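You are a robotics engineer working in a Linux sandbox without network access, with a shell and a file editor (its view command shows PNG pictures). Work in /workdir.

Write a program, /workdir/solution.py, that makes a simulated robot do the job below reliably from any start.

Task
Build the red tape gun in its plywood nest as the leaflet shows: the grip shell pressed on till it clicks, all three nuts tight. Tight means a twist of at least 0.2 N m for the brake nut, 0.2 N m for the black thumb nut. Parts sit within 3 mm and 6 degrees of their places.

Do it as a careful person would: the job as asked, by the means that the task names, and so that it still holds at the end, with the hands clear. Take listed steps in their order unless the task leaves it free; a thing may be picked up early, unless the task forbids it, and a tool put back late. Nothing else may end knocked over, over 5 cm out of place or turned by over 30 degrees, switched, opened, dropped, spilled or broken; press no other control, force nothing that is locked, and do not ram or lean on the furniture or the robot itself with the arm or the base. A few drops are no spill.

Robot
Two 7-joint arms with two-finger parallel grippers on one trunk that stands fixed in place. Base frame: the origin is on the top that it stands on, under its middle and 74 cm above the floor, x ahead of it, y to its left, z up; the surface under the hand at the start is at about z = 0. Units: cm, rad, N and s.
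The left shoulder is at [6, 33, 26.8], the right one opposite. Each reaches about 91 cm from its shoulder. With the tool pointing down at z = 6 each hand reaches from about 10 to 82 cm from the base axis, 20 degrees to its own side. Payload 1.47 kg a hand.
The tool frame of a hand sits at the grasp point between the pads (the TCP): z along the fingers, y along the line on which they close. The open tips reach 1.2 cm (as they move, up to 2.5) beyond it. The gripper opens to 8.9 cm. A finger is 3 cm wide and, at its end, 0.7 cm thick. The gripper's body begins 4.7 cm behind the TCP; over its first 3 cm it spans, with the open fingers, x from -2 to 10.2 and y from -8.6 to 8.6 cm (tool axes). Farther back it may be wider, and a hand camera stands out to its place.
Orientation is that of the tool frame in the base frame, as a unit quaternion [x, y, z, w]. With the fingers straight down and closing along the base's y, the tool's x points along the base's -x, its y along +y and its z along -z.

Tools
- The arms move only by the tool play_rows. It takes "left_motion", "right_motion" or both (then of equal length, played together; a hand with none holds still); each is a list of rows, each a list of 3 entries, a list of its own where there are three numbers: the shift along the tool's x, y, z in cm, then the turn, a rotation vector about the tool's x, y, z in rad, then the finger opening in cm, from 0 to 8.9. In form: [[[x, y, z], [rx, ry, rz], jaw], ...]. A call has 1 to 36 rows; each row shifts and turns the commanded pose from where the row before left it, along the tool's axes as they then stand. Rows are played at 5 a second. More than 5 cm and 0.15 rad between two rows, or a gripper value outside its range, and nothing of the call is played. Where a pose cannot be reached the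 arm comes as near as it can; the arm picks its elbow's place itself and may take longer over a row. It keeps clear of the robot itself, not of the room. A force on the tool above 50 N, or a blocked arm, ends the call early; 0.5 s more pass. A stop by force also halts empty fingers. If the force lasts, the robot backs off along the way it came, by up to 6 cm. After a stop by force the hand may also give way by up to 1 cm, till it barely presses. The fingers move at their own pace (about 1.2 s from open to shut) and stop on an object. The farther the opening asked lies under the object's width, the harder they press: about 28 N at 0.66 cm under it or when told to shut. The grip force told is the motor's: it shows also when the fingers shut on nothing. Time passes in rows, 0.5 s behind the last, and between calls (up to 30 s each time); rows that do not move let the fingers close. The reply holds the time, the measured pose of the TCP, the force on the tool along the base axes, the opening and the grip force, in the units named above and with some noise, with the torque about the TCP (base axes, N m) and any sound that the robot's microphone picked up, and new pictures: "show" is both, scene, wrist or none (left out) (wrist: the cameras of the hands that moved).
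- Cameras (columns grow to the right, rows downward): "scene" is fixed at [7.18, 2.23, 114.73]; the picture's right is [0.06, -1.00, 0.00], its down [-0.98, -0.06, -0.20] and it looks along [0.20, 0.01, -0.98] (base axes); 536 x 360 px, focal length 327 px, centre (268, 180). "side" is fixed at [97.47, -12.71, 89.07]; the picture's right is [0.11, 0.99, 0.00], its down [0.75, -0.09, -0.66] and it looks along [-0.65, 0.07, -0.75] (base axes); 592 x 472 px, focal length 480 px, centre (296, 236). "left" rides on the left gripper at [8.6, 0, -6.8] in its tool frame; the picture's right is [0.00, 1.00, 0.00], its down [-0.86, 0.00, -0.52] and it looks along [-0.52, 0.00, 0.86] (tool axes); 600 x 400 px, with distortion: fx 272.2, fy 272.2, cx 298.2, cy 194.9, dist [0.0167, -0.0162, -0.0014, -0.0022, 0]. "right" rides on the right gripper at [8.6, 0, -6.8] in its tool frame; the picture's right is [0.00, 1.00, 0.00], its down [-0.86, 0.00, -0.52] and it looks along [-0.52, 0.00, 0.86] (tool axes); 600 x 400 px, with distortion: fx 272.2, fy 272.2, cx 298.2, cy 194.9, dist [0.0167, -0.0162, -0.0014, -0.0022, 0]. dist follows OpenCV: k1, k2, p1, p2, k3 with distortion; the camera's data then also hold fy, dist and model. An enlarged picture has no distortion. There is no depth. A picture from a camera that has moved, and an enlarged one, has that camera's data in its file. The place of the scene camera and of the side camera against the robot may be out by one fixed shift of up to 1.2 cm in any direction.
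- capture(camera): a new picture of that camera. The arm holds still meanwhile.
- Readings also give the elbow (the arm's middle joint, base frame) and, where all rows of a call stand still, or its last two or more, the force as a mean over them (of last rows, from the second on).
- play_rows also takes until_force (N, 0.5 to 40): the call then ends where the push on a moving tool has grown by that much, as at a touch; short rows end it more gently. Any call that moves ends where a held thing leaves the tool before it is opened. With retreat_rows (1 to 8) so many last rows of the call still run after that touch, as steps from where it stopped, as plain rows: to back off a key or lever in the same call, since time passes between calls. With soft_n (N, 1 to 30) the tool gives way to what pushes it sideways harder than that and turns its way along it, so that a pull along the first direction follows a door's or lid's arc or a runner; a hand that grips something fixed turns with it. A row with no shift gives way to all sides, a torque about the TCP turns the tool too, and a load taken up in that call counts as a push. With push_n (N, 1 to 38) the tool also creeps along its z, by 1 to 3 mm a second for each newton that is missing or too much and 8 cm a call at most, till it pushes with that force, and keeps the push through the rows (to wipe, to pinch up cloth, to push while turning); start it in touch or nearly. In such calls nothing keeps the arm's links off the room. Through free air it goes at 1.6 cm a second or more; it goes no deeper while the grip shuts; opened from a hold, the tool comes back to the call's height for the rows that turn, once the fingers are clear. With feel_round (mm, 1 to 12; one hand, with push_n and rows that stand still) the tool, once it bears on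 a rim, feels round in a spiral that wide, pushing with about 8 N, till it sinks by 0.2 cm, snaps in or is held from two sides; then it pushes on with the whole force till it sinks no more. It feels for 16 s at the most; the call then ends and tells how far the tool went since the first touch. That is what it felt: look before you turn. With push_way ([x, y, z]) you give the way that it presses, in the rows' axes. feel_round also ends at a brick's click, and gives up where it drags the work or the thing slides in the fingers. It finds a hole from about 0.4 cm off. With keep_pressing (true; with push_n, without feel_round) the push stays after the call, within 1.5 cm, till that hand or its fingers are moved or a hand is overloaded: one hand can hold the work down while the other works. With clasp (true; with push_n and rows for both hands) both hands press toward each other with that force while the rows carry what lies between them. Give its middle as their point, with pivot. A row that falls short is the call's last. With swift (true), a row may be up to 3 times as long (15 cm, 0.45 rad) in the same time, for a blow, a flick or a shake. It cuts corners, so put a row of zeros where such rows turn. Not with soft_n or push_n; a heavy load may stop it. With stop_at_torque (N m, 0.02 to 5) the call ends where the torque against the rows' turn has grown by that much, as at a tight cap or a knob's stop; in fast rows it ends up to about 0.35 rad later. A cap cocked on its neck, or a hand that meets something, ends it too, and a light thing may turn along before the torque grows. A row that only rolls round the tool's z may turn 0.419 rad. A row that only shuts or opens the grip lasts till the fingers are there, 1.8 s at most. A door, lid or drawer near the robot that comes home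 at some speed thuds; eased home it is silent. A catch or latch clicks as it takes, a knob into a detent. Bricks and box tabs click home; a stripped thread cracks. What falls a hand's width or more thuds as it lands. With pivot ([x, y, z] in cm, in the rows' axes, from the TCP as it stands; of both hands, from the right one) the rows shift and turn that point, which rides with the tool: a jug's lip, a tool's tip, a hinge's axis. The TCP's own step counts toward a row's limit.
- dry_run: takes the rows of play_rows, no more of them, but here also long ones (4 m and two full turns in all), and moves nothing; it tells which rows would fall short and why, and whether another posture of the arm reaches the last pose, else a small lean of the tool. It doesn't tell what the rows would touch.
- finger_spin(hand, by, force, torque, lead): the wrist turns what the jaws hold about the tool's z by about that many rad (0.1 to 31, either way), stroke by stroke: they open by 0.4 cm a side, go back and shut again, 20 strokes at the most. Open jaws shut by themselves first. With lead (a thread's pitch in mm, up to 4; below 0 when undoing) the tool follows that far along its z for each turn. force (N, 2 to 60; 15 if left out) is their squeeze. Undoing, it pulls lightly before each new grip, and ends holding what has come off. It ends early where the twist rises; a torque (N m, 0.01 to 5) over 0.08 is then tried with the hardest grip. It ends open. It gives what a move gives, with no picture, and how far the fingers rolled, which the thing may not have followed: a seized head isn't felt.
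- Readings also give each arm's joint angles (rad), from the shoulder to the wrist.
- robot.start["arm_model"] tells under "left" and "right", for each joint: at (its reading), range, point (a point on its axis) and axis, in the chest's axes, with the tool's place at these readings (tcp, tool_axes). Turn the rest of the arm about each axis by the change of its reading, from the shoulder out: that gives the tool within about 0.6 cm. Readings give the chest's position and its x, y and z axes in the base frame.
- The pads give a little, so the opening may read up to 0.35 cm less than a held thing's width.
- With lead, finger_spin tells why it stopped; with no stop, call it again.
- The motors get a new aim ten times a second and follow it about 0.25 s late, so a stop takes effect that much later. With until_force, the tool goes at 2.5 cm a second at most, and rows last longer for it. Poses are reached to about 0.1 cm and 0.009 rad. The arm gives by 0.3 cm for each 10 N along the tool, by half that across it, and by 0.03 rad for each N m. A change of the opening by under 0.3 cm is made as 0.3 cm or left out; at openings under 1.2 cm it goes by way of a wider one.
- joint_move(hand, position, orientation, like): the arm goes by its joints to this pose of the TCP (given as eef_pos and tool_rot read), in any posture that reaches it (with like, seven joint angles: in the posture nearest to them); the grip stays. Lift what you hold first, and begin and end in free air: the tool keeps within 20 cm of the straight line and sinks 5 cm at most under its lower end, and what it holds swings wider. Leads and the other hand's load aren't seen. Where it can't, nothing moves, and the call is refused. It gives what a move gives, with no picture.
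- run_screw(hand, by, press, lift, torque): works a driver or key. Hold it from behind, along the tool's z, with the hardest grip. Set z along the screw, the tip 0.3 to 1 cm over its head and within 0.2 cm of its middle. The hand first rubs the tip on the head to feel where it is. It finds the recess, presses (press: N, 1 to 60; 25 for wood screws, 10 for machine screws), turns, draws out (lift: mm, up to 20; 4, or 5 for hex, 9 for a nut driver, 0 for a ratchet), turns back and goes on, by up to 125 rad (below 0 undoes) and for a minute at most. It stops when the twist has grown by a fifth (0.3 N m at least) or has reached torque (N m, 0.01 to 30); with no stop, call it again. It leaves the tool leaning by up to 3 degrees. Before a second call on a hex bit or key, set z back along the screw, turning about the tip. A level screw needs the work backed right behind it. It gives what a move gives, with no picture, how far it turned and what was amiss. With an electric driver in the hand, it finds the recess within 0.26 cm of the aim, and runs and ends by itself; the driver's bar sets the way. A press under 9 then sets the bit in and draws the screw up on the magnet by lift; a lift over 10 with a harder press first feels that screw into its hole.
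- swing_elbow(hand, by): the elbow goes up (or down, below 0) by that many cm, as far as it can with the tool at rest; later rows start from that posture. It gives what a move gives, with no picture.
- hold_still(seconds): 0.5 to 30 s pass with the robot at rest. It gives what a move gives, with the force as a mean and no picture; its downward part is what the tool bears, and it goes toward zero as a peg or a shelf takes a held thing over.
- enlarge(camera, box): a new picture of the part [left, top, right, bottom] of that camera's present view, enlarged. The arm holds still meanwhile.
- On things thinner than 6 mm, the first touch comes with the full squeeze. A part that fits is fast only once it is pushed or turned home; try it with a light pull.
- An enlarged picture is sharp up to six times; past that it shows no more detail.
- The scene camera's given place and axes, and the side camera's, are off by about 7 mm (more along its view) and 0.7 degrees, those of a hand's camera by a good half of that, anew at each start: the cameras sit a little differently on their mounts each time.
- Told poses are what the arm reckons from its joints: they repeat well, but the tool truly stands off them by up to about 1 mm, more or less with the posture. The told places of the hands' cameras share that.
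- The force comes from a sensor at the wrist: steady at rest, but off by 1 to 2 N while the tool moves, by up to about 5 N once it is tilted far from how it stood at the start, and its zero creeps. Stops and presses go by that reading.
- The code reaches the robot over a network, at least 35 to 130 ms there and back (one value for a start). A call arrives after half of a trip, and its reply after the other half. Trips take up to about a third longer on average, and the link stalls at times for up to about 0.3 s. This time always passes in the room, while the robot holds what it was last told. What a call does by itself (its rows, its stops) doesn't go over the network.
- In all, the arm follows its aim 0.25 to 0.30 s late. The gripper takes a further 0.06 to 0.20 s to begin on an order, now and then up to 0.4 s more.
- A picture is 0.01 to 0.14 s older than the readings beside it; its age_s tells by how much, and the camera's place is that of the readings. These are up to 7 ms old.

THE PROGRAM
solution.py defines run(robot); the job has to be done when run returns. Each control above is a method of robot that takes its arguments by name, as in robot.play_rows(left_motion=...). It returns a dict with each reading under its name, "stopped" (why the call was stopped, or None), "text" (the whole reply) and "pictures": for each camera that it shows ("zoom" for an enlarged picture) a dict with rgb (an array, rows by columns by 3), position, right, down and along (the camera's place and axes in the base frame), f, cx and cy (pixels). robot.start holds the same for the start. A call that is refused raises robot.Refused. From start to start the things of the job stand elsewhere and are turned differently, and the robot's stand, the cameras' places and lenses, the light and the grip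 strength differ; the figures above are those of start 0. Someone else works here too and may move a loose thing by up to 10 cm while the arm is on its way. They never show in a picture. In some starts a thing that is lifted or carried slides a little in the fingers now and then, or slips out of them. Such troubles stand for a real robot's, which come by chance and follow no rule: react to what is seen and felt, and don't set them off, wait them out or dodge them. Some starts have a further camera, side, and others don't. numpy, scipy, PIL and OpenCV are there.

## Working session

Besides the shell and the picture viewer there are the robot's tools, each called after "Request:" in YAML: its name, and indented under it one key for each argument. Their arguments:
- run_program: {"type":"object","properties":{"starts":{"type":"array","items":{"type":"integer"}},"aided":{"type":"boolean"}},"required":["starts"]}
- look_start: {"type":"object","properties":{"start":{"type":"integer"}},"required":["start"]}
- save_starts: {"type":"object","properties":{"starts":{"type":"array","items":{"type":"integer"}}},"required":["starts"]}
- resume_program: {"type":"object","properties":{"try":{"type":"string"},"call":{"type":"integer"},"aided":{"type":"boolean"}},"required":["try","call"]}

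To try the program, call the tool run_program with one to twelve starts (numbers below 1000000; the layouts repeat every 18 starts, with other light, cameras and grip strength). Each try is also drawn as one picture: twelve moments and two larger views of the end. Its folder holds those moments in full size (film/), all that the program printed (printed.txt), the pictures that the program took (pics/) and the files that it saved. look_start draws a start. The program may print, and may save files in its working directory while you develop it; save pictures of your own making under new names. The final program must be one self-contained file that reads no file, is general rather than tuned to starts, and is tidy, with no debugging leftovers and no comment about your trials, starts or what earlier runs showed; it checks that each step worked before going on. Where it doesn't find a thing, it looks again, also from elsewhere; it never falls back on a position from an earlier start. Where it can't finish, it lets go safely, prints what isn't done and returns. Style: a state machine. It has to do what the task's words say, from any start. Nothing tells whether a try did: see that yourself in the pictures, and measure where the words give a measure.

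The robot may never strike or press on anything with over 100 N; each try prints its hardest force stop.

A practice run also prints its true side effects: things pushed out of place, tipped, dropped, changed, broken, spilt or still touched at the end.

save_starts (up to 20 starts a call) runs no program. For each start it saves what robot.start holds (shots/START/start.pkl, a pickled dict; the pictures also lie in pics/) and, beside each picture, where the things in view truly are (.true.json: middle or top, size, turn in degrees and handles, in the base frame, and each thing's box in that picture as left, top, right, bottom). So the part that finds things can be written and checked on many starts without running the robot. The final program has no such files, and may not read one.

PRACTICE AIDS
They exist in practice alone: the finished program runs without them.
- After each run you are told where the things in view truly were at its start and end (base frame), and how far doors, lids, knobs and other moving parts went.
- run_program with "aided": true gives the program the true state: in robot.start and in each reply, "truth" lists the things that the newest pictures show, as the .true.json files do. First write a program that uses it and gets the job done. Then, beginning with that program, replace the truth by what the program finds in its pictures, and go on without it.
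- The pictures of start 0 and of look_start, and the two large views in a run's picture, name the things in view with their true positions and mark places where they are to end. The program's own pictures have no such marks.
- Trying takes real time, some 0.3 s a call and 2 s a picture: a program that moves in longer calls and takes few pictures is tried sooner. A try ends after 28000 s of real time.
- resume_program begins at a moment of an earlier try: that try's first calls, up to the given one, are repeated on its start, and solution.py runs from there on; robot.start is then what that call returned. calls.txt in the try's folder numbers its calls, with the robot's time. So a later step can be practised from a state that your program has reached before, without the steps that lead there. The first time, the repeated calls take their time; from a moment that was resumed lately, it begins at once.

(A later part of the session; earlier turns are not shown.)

```bash
cd /workdir && ls && ls dev dev/src dev/mains runs && wc -l dev/src/*.py
```

```text
all_truth.txt
dev
pics
runs
shots
show.py
solution.py
start0
dev:
big.pkl
build.py
cams9.pkl
kin_test.py
lib.py
logger.py
m_frame.py
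m_frame2.py
m_frame3.py
m_frame4.py
m_p2.py
m_parts.py
mains
meas.py
mont.py
pio.py
poses.pkl
rv.py
src
sv.py
t_big.py
t_frame.py
t_parts.py
t_seed.py
t_stats.py
t_sum.py
x0.py
xf.npy
xf2.npy

dev/mains:
dev.py
survey.py

dev/src:
10_geom.py
20_frame.py
25_parts.py
30_view.py
35_fit.py
37_search.py
40_arm.py
50_bench.py
55_grasp.py
60_finder.py
70_job.py

runs:
002_start0
003_start0
004_start0
005_start0
006_start0
007_start0
008_start0
009_start9
010_start0
010_start6
011_start0
011_start6
012_start10
012_start13
012_start14
012_start16
012_start3
012_start5
012_start7
012_start8
012_start9
013_start0
014_start0
015_start0
016_start1
016_start2
016_start3
016_start4
016_start5
016_start8
  221 dev/src/10_geom.py
   45 dev/src/20_frame.py
  214 dev/src/25_parts.py
  157 dev/src/30_view.py
   38 dev/src/35_fit.py
  105 dev/src/37_search.py
  158 dev/src/40_arm.py
  132 dev/src/50_bench.py
  105 dev/src/55_grasp.py
  141 dev/src/60_finder.py
  342 dev/src/70_job.py
 1658 total
```

```bash
cd /workdir && cat dev/src/10_geom.py dev/src/20_frame.py dev/src/25_parts.py
```

```text
import functools
import itertools
import math
from dataclasses import dataclass

import cv2
import numpy as np
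from scipy.optimize import least_squares
from scipy.spatial.transform import Rotation

UP = np.array([0.0, 0.0, 1.0])
FULL_TURN = 2 * math.pi


# ---------------------------------------------------------------- poses (4 x 4 matrices, cm)

def pose(rotation=None, position=(0.0, 0.0, 0.0)):
    result = np.eye(4)
    if rotation is not None:
        result[:3, :3] = rotation
    result[:3, 3] = position
    return result


def shift(x=0.0, y=0.0, z=0.0):
    return pose(None, (x, y, z))


def turn(x=0.0, y=0.0, z=0.0):
    return pose(cv2.Rodrigues(np.array([x, y, z], float))[0])


def twist(values):
    """The pose of three shifts and a rotation vector."""
    return shift(*values[:3]) @ turn(*values[3:6])


def inverse(a):
    return pose(a[:3, :3].T, -a[:3, :3].T @ a[:3, 3])


def place(a, points):
    return np.asarray(points, float) @ a[:3, :3].T + a[:3, 3]


def rotation_between(a, b):
    """The rotation vector from pose a to pose b, in a's axes."""
    return Rotation.from_matrix(a[:3, :3].T @ b[:3, :3]).as_rotvec()


def angle_between(a, b):
    return float(np.linalg.norm(rotation_between(a, b)))


def distance(a, b):
    return float(np.linalg.norm(a[:3, 3] - b[:3, 3]))


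def blend(a, b, share):
    turned = a @ turn(*(share * rotation_between(a, b)))
    return pose(turned[:3, :3], (1 - share) * a[:3, 3] + share * b[:3, 3])


def in_steps(waypoints, step, swing):
    """The poses after the first waypoint, at most step and swing apart."""
    poses = []
    for a, b in zip(waypoints, waypoints[1:]):
        count = math.ceil(max(distance(a, b) / step, angle_between(a, b) / swing, 1e-6))
        poses += [blend(a, b, (index + 1) / count) for index in range(count)]
    return poses


def heading(a):
    return math.atan2(a[1, 0], a[0, 0])


def wrap(angle):
    return (angle + math.pi) % FULL_TURN - math.pi


def lean(a):
    """How far a pose's z is off the vertical."""
    return math.acos(min(1.0, max(-1.0, a[2, 2])))


def unit(vectors):
    vectors = np.asarray(vectors, float)
    return vectors / np.maximum(np.linalg.norm(vectors, axis=-1, keepdims=True), 1e-9)


def ring(centre, radius, count=16):
    angles = np.arange(count) * FULL_TURN / count
    return np.asarray(centre, float) + radius * np.c_[np.cos(angles), np.sin(angles)]


def rectangle(x0, x1, y0, y1):
    return np.array([[x0, y0], [x1, y0], [x1, y1], [x0, y1]], float)


def stadium(half_span, radius, count=7):
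    """The outline round two circles at y = +-half_span."""
    angles = np.linspace(0, math.pi, count)
    end = np.c_[radius * np.cos(angles), half_span + radius * np.sin(angles)]
    return np.vstack([end, -end])


def strip(a, b, width):
    """The outline of a wall from a to b."""
    a, b = np.asarray(a, float), np.asarray(b, float)
    side = unit([a[1] - b[1], b[0] - a[0]]) * width / 2
    return np.array([a - side, b - side, b + side, a + side])


def at_height(outline, z):
    return np.c_[outline, np.full(len(outline), z)]


# ---------------------------------------------------------------- shapes

class Shape:
    """A rigid thing: edges that a camera can see, and convex blocks that hide and collide."""

    def __init__(self, spacing=0.25):
        self.spacing = spacing
        self.points = np.zeros((0, 3))
        self.tangents = np.zeros((0, 3))
        self.red = np.zeros(0, bool)
        self.rod_points = np.zeros((0, 4))
        self.planes = np.zeros((0, 1, 4))
        self.hulls = []
        self.corners = np.zeros((0, 3))
        self.skin = np.zeros((0, 3))

    def _add_edge(self, points, tangents):
        self.points = np.vstack([self.points, points])
        self.tangents = np.vstack([self.tangents, unit(tangents)])
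        self.red = np.r_[self.red, np.zeros(len(points), bool)]
        return self

    def mark_red(self):
        """The edges so far run anticlockwise round a red face."""
        self.red[:] = True
        return self

    def _steps(self, length, least=1):
        count = max(least, round(length / self.spacing))
        return (np.arange(count) + 0.5) / count

    def line(self, a, b):
        a, b = np.asarray(a, float), np.asarray(b, float)
        steps = self._steps(np.linalg.norm(b - a))[:, None]
        return self._add_edge(a + steps * (b - a), np.tile(b - a, (len(steps), 1)))

    def path(self, outline, z, closed=True):
        corners = at_height(outline, z)
        for a, b in list(zip(corners, np.roll(corners, -1, 0)))[:None if closed else -1]:
            self.line(a, b)
        return self

    def circle(self, centre, radius, z, start=0.0, sweep=FULL_TURN):
        angles = start + sweep * self._steps(radius * sweep, round(2 * sweep))
        outward = np.c_[np.cos(angles), np.sin(angles)]
        return self._add_edge(at_height(np.asarray(centre) + radius * outward, z),
                              at_height(outward[:, ::-1] * [-1, 1], 0.0))

    def rod(self, centre, radius, z0, z1):
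        """The two sides of an upright cylinder, whose places depend on the viewer."""
        heights = z0 + (z1 - z0) * self._steps((z1 - z0) / 1.5)
        rows = [[*centre, z, side * radius] for z in heights for side in (-1, 1)]
        self.rod_points = np.vstack([self.rod_points, rows])
        return self

    def block(self, outline, z0, z1):
        """An upright convex prism; the outline runs anticlockwise."""
        outline = np.asarray(outline, float)
        normals = unit((np.roll(outline, -1, 0) - outline)[:, ::-1] * [1, -1])
        sides = np.c_[normals, np.zeros(len(outline)), -(normals * outline).sum(1)]
        planes = np.vstack([sides, [0, 0, 1, -z1], [0, 0, -1, z0]])
        faces = max(len(planes), self.planes.shape[1])
        self.planes = np.array([np.resize(block, (faces, 4)) for block in (*self.planes, planes)])
        bottom, top = at_height(outline, z0), at_height(outline, z1)
        self.hulls.append(np.vstack([bottom, top]))
        self.corners = np.vstack(self.hulls)
        for a, b in (*zip(top, bottom), *zip(top, np.roll(top, 1, 0))):
            count = math.ceil(np.linalg.norm(b - a) / max(0.8, 2 * self.spacing))
            self.skin = np.vstack([self.skin, np.linspace(a, b, count, endpoint=False)])
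        return self

    def cylinder(self, centre, radius, z0, z1):
        self.circle(centre, radius, z0).circle(centre, radius, z1).rod(centre, radius, z0, z1)
        return self.block(ring(centre, radius), z0, z1)

    def inside(self):
        """Some points spread through the blocks."""
        points = np.random.default_rng(0).uniform(self.corners.min(0), self.corners.max(0), (3000, 3))
        return points[self.gap(points) < -0.02][:80]

    def edges(self, eye):
        """Edge points, tangents and red marks for a viewer at eye, hidden ones included."""
        axis, radius = self.rod_points[:, :3], self.rod_points[:, 3:]
        toward = (eye - axis) * [1, 1, 0]
        sine = np.clip(radius / np.maximum(np.linalg.norm(toward, axis=1, keepdims=True), 1e-6), -1, 1)
        toward = unit(toward)
        sides = axis + radius * (sine * toward + np.sqrt(1 - sine ** 2) * np.cross(UP, toward))
        return (np.vstack([self.points, sides]), np.vstack([self.tangents, np.tile(UP, (len(sides), 1))]),
                np.r_[self.red, np.zeros(len(sides), bool)])

    def hides(self, points, eye, margin=-0.015):
        """Which points lie behind one of the blocks, grown by margin, as seen from eye."""
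        normals, offsets = self.planes[..., :3], self.planes[..., 3:] - margin
        near = normals @ points.T + offsets
        change = near - (normals @ eye)[..., None] - offsets
        share = near / np.where(np.abs(change) < 1e-9, 1e-9, change)
        enter = np.where(change > -1e-9, share, 0.0).max(1)
        leave = np.where(change > -1e-9, 1.0, share).min(1)
        return (np.maximum(enter, 0.0) < np.minimum(leave, 1.0)).any(0)

    def gap(self, points):
        """For each point, no more than its distance from the blocks; negative inside."""
        return (self.planes[..., :3] @ points.T + self.planes[..., 3:]).max(1).min(0)


# ---------------------------------------------------------------- the frame and its nest
# The frame's axes: the origin is on the table under the spindle, y runs along the grip, z is up.

FRAME_TOP = 1.2
NEST_TOP = 1.4
NEST_OUTLINE = rectangle(-4.97, 14.78, -8.88, 20.25)
GRIP_MIDDLE, GRIP_TOP = (1.2, 12.5), 2.6
SPINDLE, SPINDLE_TOP = (0.0, 0.0), 9.0
POSTS, POST_TOP = ((6.4, 6.2), (8.2, -3.6)), 7.9
ROLLER_PIN, ROLLER_PIN_TOP = (9.2, 1.2), 7.0
GUIDE_PINS, WIPER_PINS, THIN_PIN_TOP = ((8.4, 4.6), (10.6, 3.8)), ((10.8, -1.4), (11.4, -3.0)), 5.2
FRAME_OUTLINE = np.array([
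    [2.09, -1.62], [6.33, -2.4], [6.86, -2.72], [7.22, -4.11], [7.64, -4.55], [8.26, -4.7], [11.69, -4.06],
    [12.26, -3.68], [12.51, -3.08], [11.7, 3.85], [11.52, 4.35], [11.01, 4.82], [7.46, 6.85], [6.81, 7.31],
    [3.02, 8.26]])


def frame_shape():
    shape = Shape(0.2)
    shape.path(FRAME_OUTLINE, FRAME_TOP, closed=False).line((-0.07, 7.09, FRAME_TOP), (-0.8, 2.53, FRAME_TOP))
    shape.circle(SPINDLE, 2.57, FRAME_TOP, 1.95, 3.55).mark_red()
    for a, b in zip(FRAME_OUTLINE[:-1], FRAME_OUTLINE[1:]):
        beside = 0.3 * unit([b[1] - a[1], a[0] - b[0]])
        shape.block(strip(a + beside, b + beside, 0.36), 1.0, NEST_TOP)
    shape.path(stadium(4.13, 1.57, 13) + GRIP_MIDDLE, GRIP_TOP)
    shape.block(stadium(4.1, 1.6) + GRIP_MIDDLE, FRAME_TOP, GRIP_TOP)
    for along in (-3.3, 3.3):
        stud = np.add(GRIP_MIDDLE, (0, along))
        shape.circle(stud, 0.29, 3.48).block(ring(stud, 0.35, 8), GRIP_TOP, 3.4)
    pins = [(SPINDLE, 0.4, SPINDLE_TOP), (ROLLER_PIN, 0.3, ROLLER_PIN_TOP)]
    pins += [(post, 0.3, POST_TOP) for post in POSTS]
    pins += [(pin, 0.2, THIN_PIN_TOP) for pin in GUIDE_PINS + WIPER_PINS]
    for centre, radius, top in pins:
        shape.circle(centre, radius - 0.1, top).rod(centre, radius, FRAME_TOP + 0.2, top - 0.3)
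        shape.block(ring(centre, radius, 8), FRAME_TOP, top - 0.1)
    return shape


def nest_shape():
    shape = Shape(0.5).path(NEST_OUTLINE, NEST_TOP - 0.02)
    for screw in ((9.0, -7.59), (-3.68, -7.59), (-3.68, 18.94)):
        shape.circle(screw, 0.39, NEST_TOP + 0.07)
    return shape.block(NEST_OUTLINE, 0.0, FRAME_TOP - 0.1)


# ---------------------------------------------------------------- the parts
# A part's origin is the middle of its (first) hole on its underside; z is up when it is fitted.

@dataclass
class Grip:
    """Where the pads pinch a part: the point between them, their line, and how far the tips go past.

    play is how much wider the fingers come; a grip that is not exact only serves to stand the part up.
    """
    centre: np.ndarray
    across: np.ndarray
    width: float
    depth: float
    play: float = 1.2
    exact: bool = True


@dataclass
class Colour:
    """Bounds of the hue, the saturation, the brightness, and the share of a thing that has this colour."""
    hue: tuple = (-9.0, 9.0)
    saturation: tuple = (-1.0, 9.0)
    brightness: tuple = (-9.0, 9.0)
    share: tuple = (0.4, 1.0)

    def likeness(self, view):
        result = 1.0
        for tint, (low, high) in zip(view.tints, (self.hue, self.saturation, self.brightness)):
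            result = result * np.clip(0.5 + np.minimum(tint - low, high - tint) / 0.15, 0.0, 1.0)
        return result


RED = Colour((-0.8, -0.25), (0.3, 9.0))
GREEN = Colour((0.8, 2.4), (0.18, 9.0))
BLUE = Colour((2.8, 3.9), (0.15, 9.0), share=(0.1, 1.0))
YELLOW = Colour((0.2, 0.55), (0.75, 9.0), share=(0.62, 1.0))
BRASS_CORE = Colour((0.2, 0.55), (0.7, 9.0), share=(0.04, 0.6))
WOOD = Colour((-0.05, 0.3), (0.33, 0.75))
CREAM = Colour((-0.15, 0.45), (0.05, 0.33), share=(0.3, 1.0))
ANY_COLOUR = Colour()
BLACK = Colour(saturation=(-1.0, 0.3), brightness=(-9.0, -0.2))


@dataclass(eq=False)
class Kind:
    """A kind of thing.

    It looks the same after a turn by period about its z (0: after any turn), and upside down if two_way.
    perch is the height of the rest it is supplied on; tilts are the turns about its x in which it can lie.
    """
    name: str
    shape: Shape
    colour: Colour = None
    period: float = FULL_TURN
    grips: tuple = ()
    two_way: bool = False
    perch: float = 0.0
    tilts: tuple = ()

    def __post_init__(self):
        low, high = self.shape.corners.min(0), self.shape.corners.max(0)
        self.middle = (low + high) / 2
        self.radius = float(np.linalg.norm(self.shape.corners - self.middle, axis=1).max())

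    def resting(self, tilt=0.0, floor=0.0):
        """The pose, turned by tilt about its x, with its middle over the origin and its foot on the floor."""
        where = turn(x=tilt) @ shift(*-self.middle)
        return shift(z=floor - place(where, self.shape.corners)[:, 2].min()) @ where


@dataclass(eq=False)
class Thing:
    kind: Kind
    where: np.ndarray

    @property
    def centre(self):
        return place(self.where, self.kind.middle)

    @property
    def corners(self):
        return place(self.where, self.kind.shape.corners)


def grips_round(height, width, depth, offset=0.0, play=1.2):
    """Grips from every side of a round part, offset from its axis where they take its wall."""
    return tuple(Grip(np.r_[offset * way, height], np.r_[way, 0.0], width, depth, play)
                 for way in ring((0, 0), 1.0, 24))


def grips_across(centre, way, width, depth, **more):
    return tuple(Grip(np.array(centre, float), side * unit([*way, 0.0]), width, depth, **more) for side in (1, -1))


def tube_kind(name, colour, radius, hole, height, grips, **more):
    shape = Shape(min(0.2, radius / 4)).cylinder((0, 0), radius, 0.0, height)
    shape.circle((0, 0), hole, height).circle((0, 0), hole, 0.0)
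    return Kind(name, shape, colour, 0.0, grips, two_way=True, **more)


def nut_kind(name, colour, hole):
    outward = ring((0, 0), 1.0, 72)
    lobes = 0.07 * np.cos(np.arange(72) * FULL_TURN / 6)[:, None] * outward
    shape = Shape(0.12).path(1.19 * outward + lobes, 1.5).path(1.25 * outward + lobes, 0.34)
    shape.block(ring((0, 0), 1.17), 0.34, 1.48).block(ring((0, 0), 0.75, 8), 0.0, 0.34)
    shape.circle((0, 0), 0.75, 1.5).circle((0, 0), hole, 1.5)
    return Kind(name, shape, colour, FULL_TURN / 12, grips_round(0.85, 2.58, 0.6), tilts=(math.pi / 2,))


def blade_kind(name, colour, span, bend, tip):
    """Two tubes, span apart and joined by a web, with a bent tail on the second."""
    height, shape = 5.0, Shape(0.15)
    for centre in ((0, 0), (span, 0)):
        shape.cylinder(centre, 0.55, 0.0, height).circle(centre, 0.25, height).circle(centre, 0.25, 0.0)
    root = np.array([span, 0]) + 0.53 * unit(np.subtract(bend, (span, 0)))
    for wall in (strip((0.53, 0), (span - 0.53, 0), 0.25), strip(root, bend, 0.17), strip(bend, tip, 0.17)):
        shape.block(wall, 0.0, height)
        for z in (0.0, height):
            shape.path(wall[:2], z, closed=False).path(wall[2:], z, closed=False)
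    shape.rod(tip, 0.085, 0.0, height)
    length = math.hypot(*tip)
    end_to_end = (*(unit(tip) * (length - 0.5) / 2), height / 2)
    grips = grips_across((span / 2, 0, 3.9), (0, 1), 1.1, 0.9)
    grips += grips_across(end_to_end, tip, length + 0.6, 0.6, exact=False)
    return Kind(name, shape, colour, FULL_TURN, grips, tilts=(1.57, -1.57, 1.3, -1.3, 1.84, -1.84, math.pi))


def shell_kind():
    shape = Shape(0.25).path(stadium(4.1, 1.56, 13), 1.75).path(stadium(4.1, 1.7, 13), 0.05)
    shape.block(stadium(4.1, 1.66), 0.0, 1.7)
    return Kind("grip shell", shape, BLACK, math.pi, grips_across((0, 0, 1.0), (1, 0), 3.4, 0.6))


def plate_kind():
    outline = np.array([
        [-3.01, 6.06], [-3.37, 5.92], [-3.68, 5.64], [-3.85, 5.28], [-3.87, 4.76], [-3.45, 2.45], [-2.92, 1.43],
        [-2.52, 0.12], [-2.4, -1.31], [-2.52, -2.5], [-2.11, -4.8], [-1.95, -5.34], [-1.55, -5.74], [-1.2, -5.87],
        [-0.79, -5.88], [2.39, -5.28], [2.69, -5.17], [3.01, -4.94], [3.26, -4.59], [3.32, -3.97], [2.56, 2.55],
        [2.38, 3.12], [1.91, 3.59], [-2.47, 6.04], [-2.68, 6.08]])
    shape = Shape(0.2).path(outline, 0.3)
    for hole, radius in ((POSTS[0], 0.36), (POSTS[1], 0.36), (ROLLER_PIN, 0.39)):
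        shape.circle(np.subtract(hole, ROLLER_PIN), radius, 0.3)
    shape.block(outline[[0, 3, 5, 6, 20, 22]], 0.0, 0.28).block(outline[[6, 8, 11, 14, 17, 19, 20]], 0.0, 0.28)
    grips = grips_across((0.2, -0.3, 0.15), (0.993, 0.116), 5.4, 0.5)
    return Kind("side plate", shape, RED, FULL_TURN, grips, perch=1.2)


def hub_kind():
    shape = Shape(0.25).circle((0, 0), 4.3, 0.15).block(ring((0, 0), 4.3), 0.0, 0.13)
    shape.cylinder((0, 0), 3.66, 0.15, 2.95).circle((0, 0), 3.52, 2.95)
    shape.circle((0, 0), 1.1, 4.0).circle((0, 0), 0.45, 4.0).rod((0, 0), 1.1, 3.0, 4.0)
    shape.block(ring((0, 0), 1.1), 2.95, 4.0)
    return Kind("tape hub", shape, BLACK, 0.0, grips_round(3.55, 2.2, 0.4) + grips_round(2.2, 7.32, 0.6))


def roll_kind():
    height, outer, inner = 4.8, ring((0, 0), 4.6), ring((0, 0), 3.87)
    shape = Shape(0.3).rod((0, 0), 4.6, 0.0, height)
    for radius in (4.6, 4.01, 3.8):
        shape.circle((0, 0), radius, height).circle((0, 0), radius, 0.0)
    for index in range(len(outer)):
        shape.block([inner[index - 1], outer[index - 1], outer[index], inner[index]], 0.0, height)
    return Kind("tape roll", shape, BLUE, 0.0, grips_round(4.0, 1.11, 0.7, offset=4.05), two_way=True)


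def board_kind():
    outline = rectangle(-11.75, 11.75, -9.5, 9.5)
    shape = Shape(0.4).path(outline, BOARD_TOP).block(outline, 0.0, BOARD_TOP - 0.02)
    for peg in ((8.7, 6.5), (8.7, 0.5), (8.7, -5.95), (-0.3, 6.0), (1.2, -1.45), (-8.3, 0.1)):
        shape.block(ring(peg, 0.22, 6), BOARD_TOP, 2.4)
    for pedestal, radius, rim in (((-8.3, 6.0), 1.2, 1.8), ((-8.3, -5.75), 0.8, 1.1)):
        shape.block(ring(pedestal, radius, 8), BOARD_TOP, 1.75).circle(pedestal, rim, 2.2)
    return Kind("peg board", shape, WOOD, math.pi)


def plate_rest_kind():
    shape = Shape(0.4).block(rectangle(-0.4, 0.4, -2.55, 2.55), 0.0, 1.15)
    for bar in (rectangle(-3.9, 3.9, 2.55, 3.3), rectangle(-3.9, 3.9, -3.3, -2.55)):
        shape.block(bar, 0.0, 1.15)
    return Kind("plate rest", shape)


def leaflet_kind():
    """The leaflet on its stand; its own y is up and its z runs along its foot."""
    foot, top, half = (0.0, 0.1), (13.9, 26.3), 21.0
    corners = [(*foot, -half), (*foot, half), (*top, half), (*top, -half)]
    shape = Shape(0.8).block([(0.05, 0.0), (19.3, 0.0), (14.0, 26.3)], -half, half)
    for a, b in zip(corners, corners[1:] + corners[:1]):
        shape.line(a, b)
    return Kind("leaflet", shape)


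LYING = (math.pi / 2, 1.19)
BOARD_TOP = 1.0
SHELL = shell_kind()
WIPER = blade_kind("tape wiper", GREEN, 1.709, (3.73, -0.24), (6.17, 0.04))
GUIDE = blade_kind("tape guide", ANY_COLOUR, 2.341, (3.39, -0.76), (3.91, -1.73))
ROLLER = tube_kind("rubber roller", ANY_COLOUR, 1.4, 0.35, 5.0, grips_round(3.9, 2.8, 0.9, play=1.0), tilts=LYING)
SLEEVE = tube_kind("spacer sleeve", CREAM, 0.65, 0.35, 5.2, grips_round(4.1, 1.3, 0.9), tilts=LYING)
PLATE = plate_kind()
THUMB_NUT = nut_kind("black thumb nut", BRASS_CORE, 0.33)
PAD = tube_kind("brake pad", CREAM, 1.8, 0.45, 0.4, grips_round(0.2, 3.6, 0.4), perch=1.8)
HUB = hub_kind()
ROLL = roll_kind()
SPRING = tube_kind("brake spring", ANY_COLOUR, 0.68, 0.52, 1.2, grips_round(0.7, 1.36, 0.5), tilts=LYING[:1])
WASHER = tube_kind("brass washer", YELLOW, 1.1, 0.45, 0.4, grips_round(0.2, 2.2, 0.4), perch=1.8)
BRAKE_NUT = nut_kind("brake nut", YELLOW, 0.43)
FRAME = Kind("frame", frame_shape(), RED)
NEST = Kind("nest", nest_shape())
BOARD = board_kind()
PLATE_REST = plate_rest_kind()
LEAFLET = leaflet_kind()
```

```bash
cd /workdir && cat dev/src/30_view.py dev/src/35_fit.py dev/src/37_search.py
```

```text
# ---------------------------------------------------------------- pictures and edge fitting

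REDNESS = np.array([1.0, -1.5, 0.5])
DIRECTIONS = 8


def in_sight(points, eye, things):
    """Which points are not behind one of the things, as seen from eye."""
    seen = np.ones(len(points), bool)
    rays = unit(points - eye)
    for thing in things:
        near = seen & (np.linalg.norm(np.cross(rays, thing.centre - eye), axis=1) < thing.kind.radius)
        if near.any():
            back = inverse(thing.where)
            seen[near] = ~thing.kind.shape.hides(place(back, points[near]), place(back, eye))
    return seen


class View:
    """An undistorted picture, the pose of its camera, and the hand and things that may stand in its way."""

    def __init__(self, picture, camera, hand, things):
        self.camera, self.hand, self.things = camera, hand, things
        self.focal = picture["f"]
        self.centre = np.array([picture["cx"], picture["cy"]]) - 0.5
        self.rgb = cv2.GaussianBlur(picture["rgb"].astype(np.float32), (0, 0), 0.9)
        sharp = self.rgb - 0.6 * cv2.GaussianBlur(self.rgb, (0, 0), 2.5)
        self.slopes = (cv2.Sobel(sharp, -1, 1, 0, scale=0.125), cv2.Sobel(sharp, -1, 0, 1, scale=0.125))
        self.noise = max(0.2, float(np.median(np.linalg.norm(self.slopes[0][::3, ::3], axis=2))))
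        self.responses = {}

    def tints(self):
        """Per pixel: the hue, the saturation and the brightness against the grey table."""
        logs = np.log(self.rgb + 8.0)
        chroma = np.stack([logs[..., 0] - logs[..., 2], 2 * logs[..., 1] - logs[..., 0] - logs[..., 2]], -1)
        chroma *= np.float32([1.0, 0.577])
        grey = np.linalg.norm(chroma, axis=2) < 0.25
        if grey.any():
            chroma -= np.median(chroma[grey], axis=0)
        light = logs.mean(2)
        hue = (np.arctan2(chroma[..., 1], chroma[..., 0]) + 1.5) % FULL_TURN - 1.5
        return hue, np.linalg.norm(chroma, axis=2), light - np.median(light)

    def edge_field(self):
        """Per pixel: an edge's strength (0 to 1), and that times the cosine and sine of twice its direction."""
        uu, uv, vv = ((a * b).sum(2) for a, b in itertools.combinations_with_replacement(self.slopes, 2))
        return np.array([uu + vv, uu - vv, 2 * uv]) / (uu + vv + (3 * self.noise) ** 2)

    def unexplained(self, floor):
        """Per pixel: 0 where a known thing shows, else 1; of things no higher than floor, only the rims count."""
        mask = np.ones(self.rgb.shape[:2], np.float32)
        for thing in (self.hand, *self.things):
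            for hull in thing.kind.shape.hulls:
                points = place(thing.where, hull)
                outline = cv2.convexHull(np.clip(self.project(points), -5000, 5000).astype(np.int32))
                cv2.polylines(mask, [outline], True, 0.0, 7)
                if points[:, 2].max() > floor:
                    cv2.fillConvexPoly(mask, outline, 0.0)
        return mask

    def edge_response(self, pixels, normals, tolerance):
        """How much more than round about there is an edge of these normals within tolerance (px) of the pixels."""
        size = max(1, round(tolerance))
        if size not in self.responses:
            _, cosine, sine = self.edge_field
            disc = cv2.getStructuringElement(cv2.MORPH_ELLIPSE, (2 * size - 1, 2 * size - 1))
            layers = []
            for angle in np.arange(DIRECTIONS) * FULL_TURN / DIRECTIONS:
                layer = cv2.dilate(np.maximum(0, cosine * math.cos(angle) + sine * math.sin(angle)) ** 2, disc)
                layers.append(np.pad(layer - cv2.blur(layer, (6 * size + 9, 6 * size + 9)), 1).astype(np.float16))
            self.responses[size] = np.array(layers)
        layers = self.responses[size]
        direction = np.round(np.arctan2(normals[:, 1], normals[:, 0]) * DIRECTIONS / math.pi).astype(int) % DIRECTIONS
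        index = np.clip(pixels + 1.5, 0, np.array(layers.shape[:0:-1]) - 1).astype(int)
        return layers[direction, index[..., 1], index[..., 0]].astype(np.float32)

    def project(self, points):
        local = place(inverse(self.camera), points)
        return self.centre + self.focal * local[..., :2] / np.maximum(local[..., 2:], 0.5)

    def pixels_per_cm(self, point):
        return self.focal / max(1.0, float(place(inverse(self.camera), point)[2]))

    def contains(self, pixels, border=3):
        height, width = self.rgb.shape[:2]
        return ((pixels >= border) & (pixels < [width - border, height - border])).all(-1)

    def sees(self, points, skip=None):
        """Which points are in the picture and not behind anything other than the shape skip."""
        seen = self.contains(self.project(points))
        blockers = [thing for thing in (self.hand, *self.things) if thing.kind.shape is not skip]
        seen[seen] = in_sight(points[seen], self.camera[:3, 3], blockers)
        return seen

    def visible_edges(self, shape, where, blocked=True):
        """The shape's edge points that show (own frame), their pixels, picture normals and red marks."""
        eye = place(inverse(where), self.camera[:3, 3])
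        points, tangents, red = shape.edges(eye)
        keep = ~shape.hides(points, eye)
        if blocked:
            keep &= self.sees(place(where, points), skip=shape)
        points, tangents = points[keep], tangents[keep]
        pixels = self.project(place(where, points))
        along = unit(self.project(place(where, points + 0.01 * tangents)) - pixels)
        return points, pixels, along[:, ::-1] * [1, -1], red[keep]

    def sample(self, image, pixels):
        pixels = pixels.astype(np.float32)
        return cv2.remap(image, pixels[..., 0], pixels[..., 1], cv2.INTER_LINEAR,
                         borderMode=cv2.BORDER_REPLICATE)

    def edges_across(self, pixels, normals, red, reach, count=4):
        """The strongest picture edges along each normal: their offsets (px) and strengths (0 to 1)."""
        steps = np.arange(-math.ceil(reach) - 1, math.ceil(reach) + 2)
        line = pixels[:, None] + steps[:, None] * normals[:, None]
        aside = 1.5 * (normals[:, ::-1] * [1, -1])[:, None]
        du, dv = (sum(self.sample(slope, line + k * aside) for k in (-1, 0, 1)) / 3 for slope in self.slopes)
        nu, nv = normals[:, 0, None, None], normals[:, 1, None, None]
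        rise = du * nu + dv * nv
        across = np.linalg.norm(rise, axis=2)
        level = across - np.linalg.norm(du * nv - dv * nu, axis=2)
        across[red] = level[red] = rise[red] @ REDNESS
        before, here, after = across[:, :-2], across[:, 1:-1], across[:, 2:]
        level = np.where((here >= before) & (here > after), level[:, 1:-1], 0.0)
        level = np.where(level > np.maximum(self.noise, 0.12 * level.max(1, keepdims=True)), level, 0.0)
        offsets = steps[1:-1] + 0.5 * (before - after) / np.minimum(before - 2 * here + after, -1e-6)
        best = np.argsort(-level, axis=1)[:, :count]
        level = np.take_along_axis(level, best, 1)
        offsets = np.where(level > 0, np.take_along_axis(offsets, best, 1), 1e3)
        return offsets, level ** 2 / (level ** 2 + (3 * self.noise) ** 2)


class Match:
    """A shape's edges paired with the picture edges near them in one view."""

    def __init__(self, view, shape, where, reach):
        self.view = view
        self.points, self.pixels, self.normals, red = view.visible_edges(shape, where)
        self.scale = view.pixels_per_cm(place(where, shape.corners.mean(0)))
        if len(self.points):
            self.offsets, self.strengths = view.edges_across(self.pixels, self.normals, red,
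                                                             max(3.0, reach * self.scale))

    def moved(self, where):
        """How far (px) each edge point has gone along its normal with the shape at where."""
        return ((self.view.project(place(where, self.points)) - self.pixels) * self.normals).sum(1)

    def errors(self, moved, blur):
        """The offset of the likeliest picture edge of each point, and how far it is trusted."""
        misses = self.offsets - moved[:, None]
        trust = self.strengths / (1 + (misses / max(1.0, blur * self.scale)) ** 2) ** 2
        best = trust.argmax(1)[:, None]
        return np.take_along_axis(misses, best, 1)[:, 0], np.take_along_axis(trust, best, 1)[:, 0]


def adjust(views, shape, locate, spread, blurs, first=0.0):
    """Fit parameters (expected to be zero within spread) to a shape's edges in the views.

    locate(values, index) sets the camera of view index, if that is unknown too, and gives the shape's pose.
    The blurs (cm) tell from round to round how far off an edge may be. The second result is the share of
    the shape's edges that the pictures bear out.
    """
    spread = np.asarray(spread, float)
    values, nudges = first + np.zeros(len(spread)), 1e-5 * np.eye(len(spread))
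    trusts = []
    for blur in blurs:
        matches = [Match(view, shape, locate(values, index), 3 * blur) for index, view in enumerate(views)]
        seen = [(index, match) for index, match in enumerate(matches) if len(match.points)]
        slopes = {index: np.array([match.moved(locate(values + nudge, index)) for nudge in nudges]).T / 1e-5
                  for index, match in seen}
        step = np.zeros(len(spread))
        for _ in range(4):
            normal, pull, trusts = np.diag(spread ** -2), -values / spread ** 2, []
            for index, match in seen:
                moved = slopes[index] @ step
                miss, trust = match.errors(moved, blur)
                weight = trust / max(1.5, blur * match.scale) ** 2
                normal += slopes[index].T @ (weight[:, None] * slopes[index])
                pull += slopes[index].T @ (weight * (miss + moved))
                trusts.extend(trust)
            step = np.linalg.solve(normal, pull)
        values += step
    return values, float(np.sum(trusts)) / (len(trusts) + 15)


def fit(kind, where, views, spread, blurs=(0.2, 0.1, 0.05, 0.03), axes=None):
    """A thing's pose fitted to the views, and its score. It may shift along and turn about the given axes."""
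    pivot = pose(None if axes is None else axes[:3, :3], place(where, kind.middle))
    within = inverse(pivot) @ where
    values, score = adjust(views, kind.shape, lambda values, _: pivot @ twist(values) @ within, spread, blurs)
    return pivot @ twist(values) @ within, score


# ---------------------------------------------------------------- searching the views for a kind of thing

SEED_CELL = 0.4
STANDING = (0.3, 0.3, 0.03, 0.003, 0.003, 0.1)
LOOSE = (0.4, 0.4, 0.4, 0.15, 0.15, 0.15)


def seeds_for(kind, views, area, count):
    """The spots of the area (its two corners) where the views best show an unknown thing of the kind's colour.

    A thing has edges in several directions, unlike a shadow's border or the rim of the table.
    """
    xs, ys = (np.arange(low, high, SEED_CELL) for low, high in zip(*area))
    grid = np.stack(np.broadcast_arrays(xs[:, None], ys[None, :], kind.perch + kind.middle[2] + 0.3), -1)
    total, weight = np.zeros(grid.shape[:2]), np.full(grid.shape[:2], 0.3)
    spread = max(0.6, 0.45 * kind.radius) / SEED_CELL
    for view in views:
        pixels = view.project(grid)
        inside = view.contains(pixels)
        if inside.any():
            free = view.unexplained(0.0 if kind is BOARD else NEST_TOP)
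            layers = np.dstack([np.ones_like(free), kind.colour.likeness(view), *view.edge_field]) * free[..., None]
            layers = view.sample(cv2.blur(layers, (5, 5)), pixels) * inside[..., None]
            seen, colour, edges, cosine, sine = cv2.GaussianBlur(layers, (0, 0), spread).transpose(2, 0, 1)
            total += np.sqrt(colour * np.maximum(0.0, edges - np.hypot(cosine, sine) - 0.03 * seen))
            weight += seen
    level, seeds = total / weight, []
    while len(seeds) < count and level.max() > 0.02:
        seeds.append(grid.reshape(-1, 3)[level.argmax()] * [1, 1, 0])
        level[np.linalg.norm((grid - seeds[-1])[..., :2], axis=2) < max(2.2, kind.radius)] = 0.0
    return seeds


def best_pose(kind, rest, views, seed, reach, cell, yaws=None):
    """The best of the poses on a grid round seed, as (score, pose); rest is the pose at the origin."""
    steps = np.arange(-reach, reach + cell / 2, cell)
    offsets = np.array([(x, y, 0.0) for x in steps for y in steps])
    if yaws is None:
        period = kind.period if lean(rest) < 0.01 else FULL_TURN
        yaws = np.linspace(0, period, max(1, math.ceil(period * kind.radius / (1.5 * cell))), endpoint=False)
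    best = (-1.0, None)
    for yaw in yaws:
        where = shift(*seed) @ turn(z=yaw) @ rest
        total, weight = np.zeros(len(offsets)), 30
        for view in views:
            points, _, normals, _ = view.visible_edges(kind.shape, where)
            pick = np.linspace(0, len(points) - 1, min(len(points), 90)).astype(int)
            if len(pick) > 10:
                tolerance = 0.7 * cell * view.pixels_per_cm(seed)
                pixels = view.project(place(where, points[pick]) + offsets[:, None])
                total += view.edge_response(pixels, normals[pick], tolerance).sum(1)
                weight += len(pick)
        if total.max() / weight > best[0]:
            best = (total.max() / weight, shift(*offsets[total.argmax()]) @ where)
    return best


def colour_share(kind, where, views):
    """How much of a thing's outline is filled with its kind's colour."""
    points = place(where, kind.shape.inside)
    shares = [view.sample(kind.colour.likeness(view), view.project(points[view.sees(points, kind.shape)])[None])
              for view in views if view.sees(points, kind.shape).any()]
    return float(np.mean(np.hstack(shares))) if shares else 0.0


def find_at(kind, views, seed, rests):
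    """The best fit of a kind near seed in one of the rests, as (score, pose)."""
    near = [view for view in views if view.contains(view.project(seed + UP), 10)]
    cell = 0.05 * kind.radius + 0.11
    trials = [best_pose(kind, rest, near, seed, 1.0 + 0.6 * kind.radius, cell) for rest in rests]
    best = (0.0, None)
    for score, where in sorted(trials, key=lambda trial: -trial[0])[:3]:
        if score > 0.1:
            spread = STANDING if lean(where) < 0.01 else LOOSE
            where, score = fit(kind, where, near, spread, (cell, 0.6 * cell, 0.09, 0.07))
            low, high = kind.colour.share
            if score > best[0] and low <= colour_share(kind, where, near) <= high:
                best = (score, where)
    return best


def calibrate(views, frame, mount):
    """The camera's true mount and the frame's pose that fit views from several sides, and the fit's score."""
    targets = []
    for view in views:
        _, where = best_pose(FRAME, turn(z=heading(frame)), [view], frame[:3, 3], 2.5, 0.3, (-0.03, 0.0, 0.03))
        where, _ = fit(FRAME, frame if where is None else where, [view], [1, 1, 1, 0.02, 0.02, 0.03],
                       (0.4, 0.25, 0.15, 0.08))
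        targets.append(view.project(place(where, FRAME.shape.corners)))
    spread = np.array([1.0, 1.0, 0.03, 0.002, 0.002, 0.05, 0.6, 0.6, 0.6, 0.012, 0.012, 0.012])

    def locate(values, index):
        views[index].camera = views[index].hand.where @ mount @ twist(values[6:])
        return frame @ twist(values[:6])

    def misses(values):
        corners = [place(locate(values, index), FRAME.shape.corners) for index in range(len(views))]
        pixels = [view.project(points) - target for view, points, target in zip(views, corners, targets)]
        return np.r_[np.ravel(pixels) / 10, values / spread]

    first = least_squares(misses, np.zeros(12), loss="soft_l1", x_scale=spread).x
    values, score = adjust(views, FRAME.shape, locate, spread, (0.15, 0.08, 0.05, 0.03), first)
    return mount @ twist(values[6:]), frame @ twist(values[:6]), score
```

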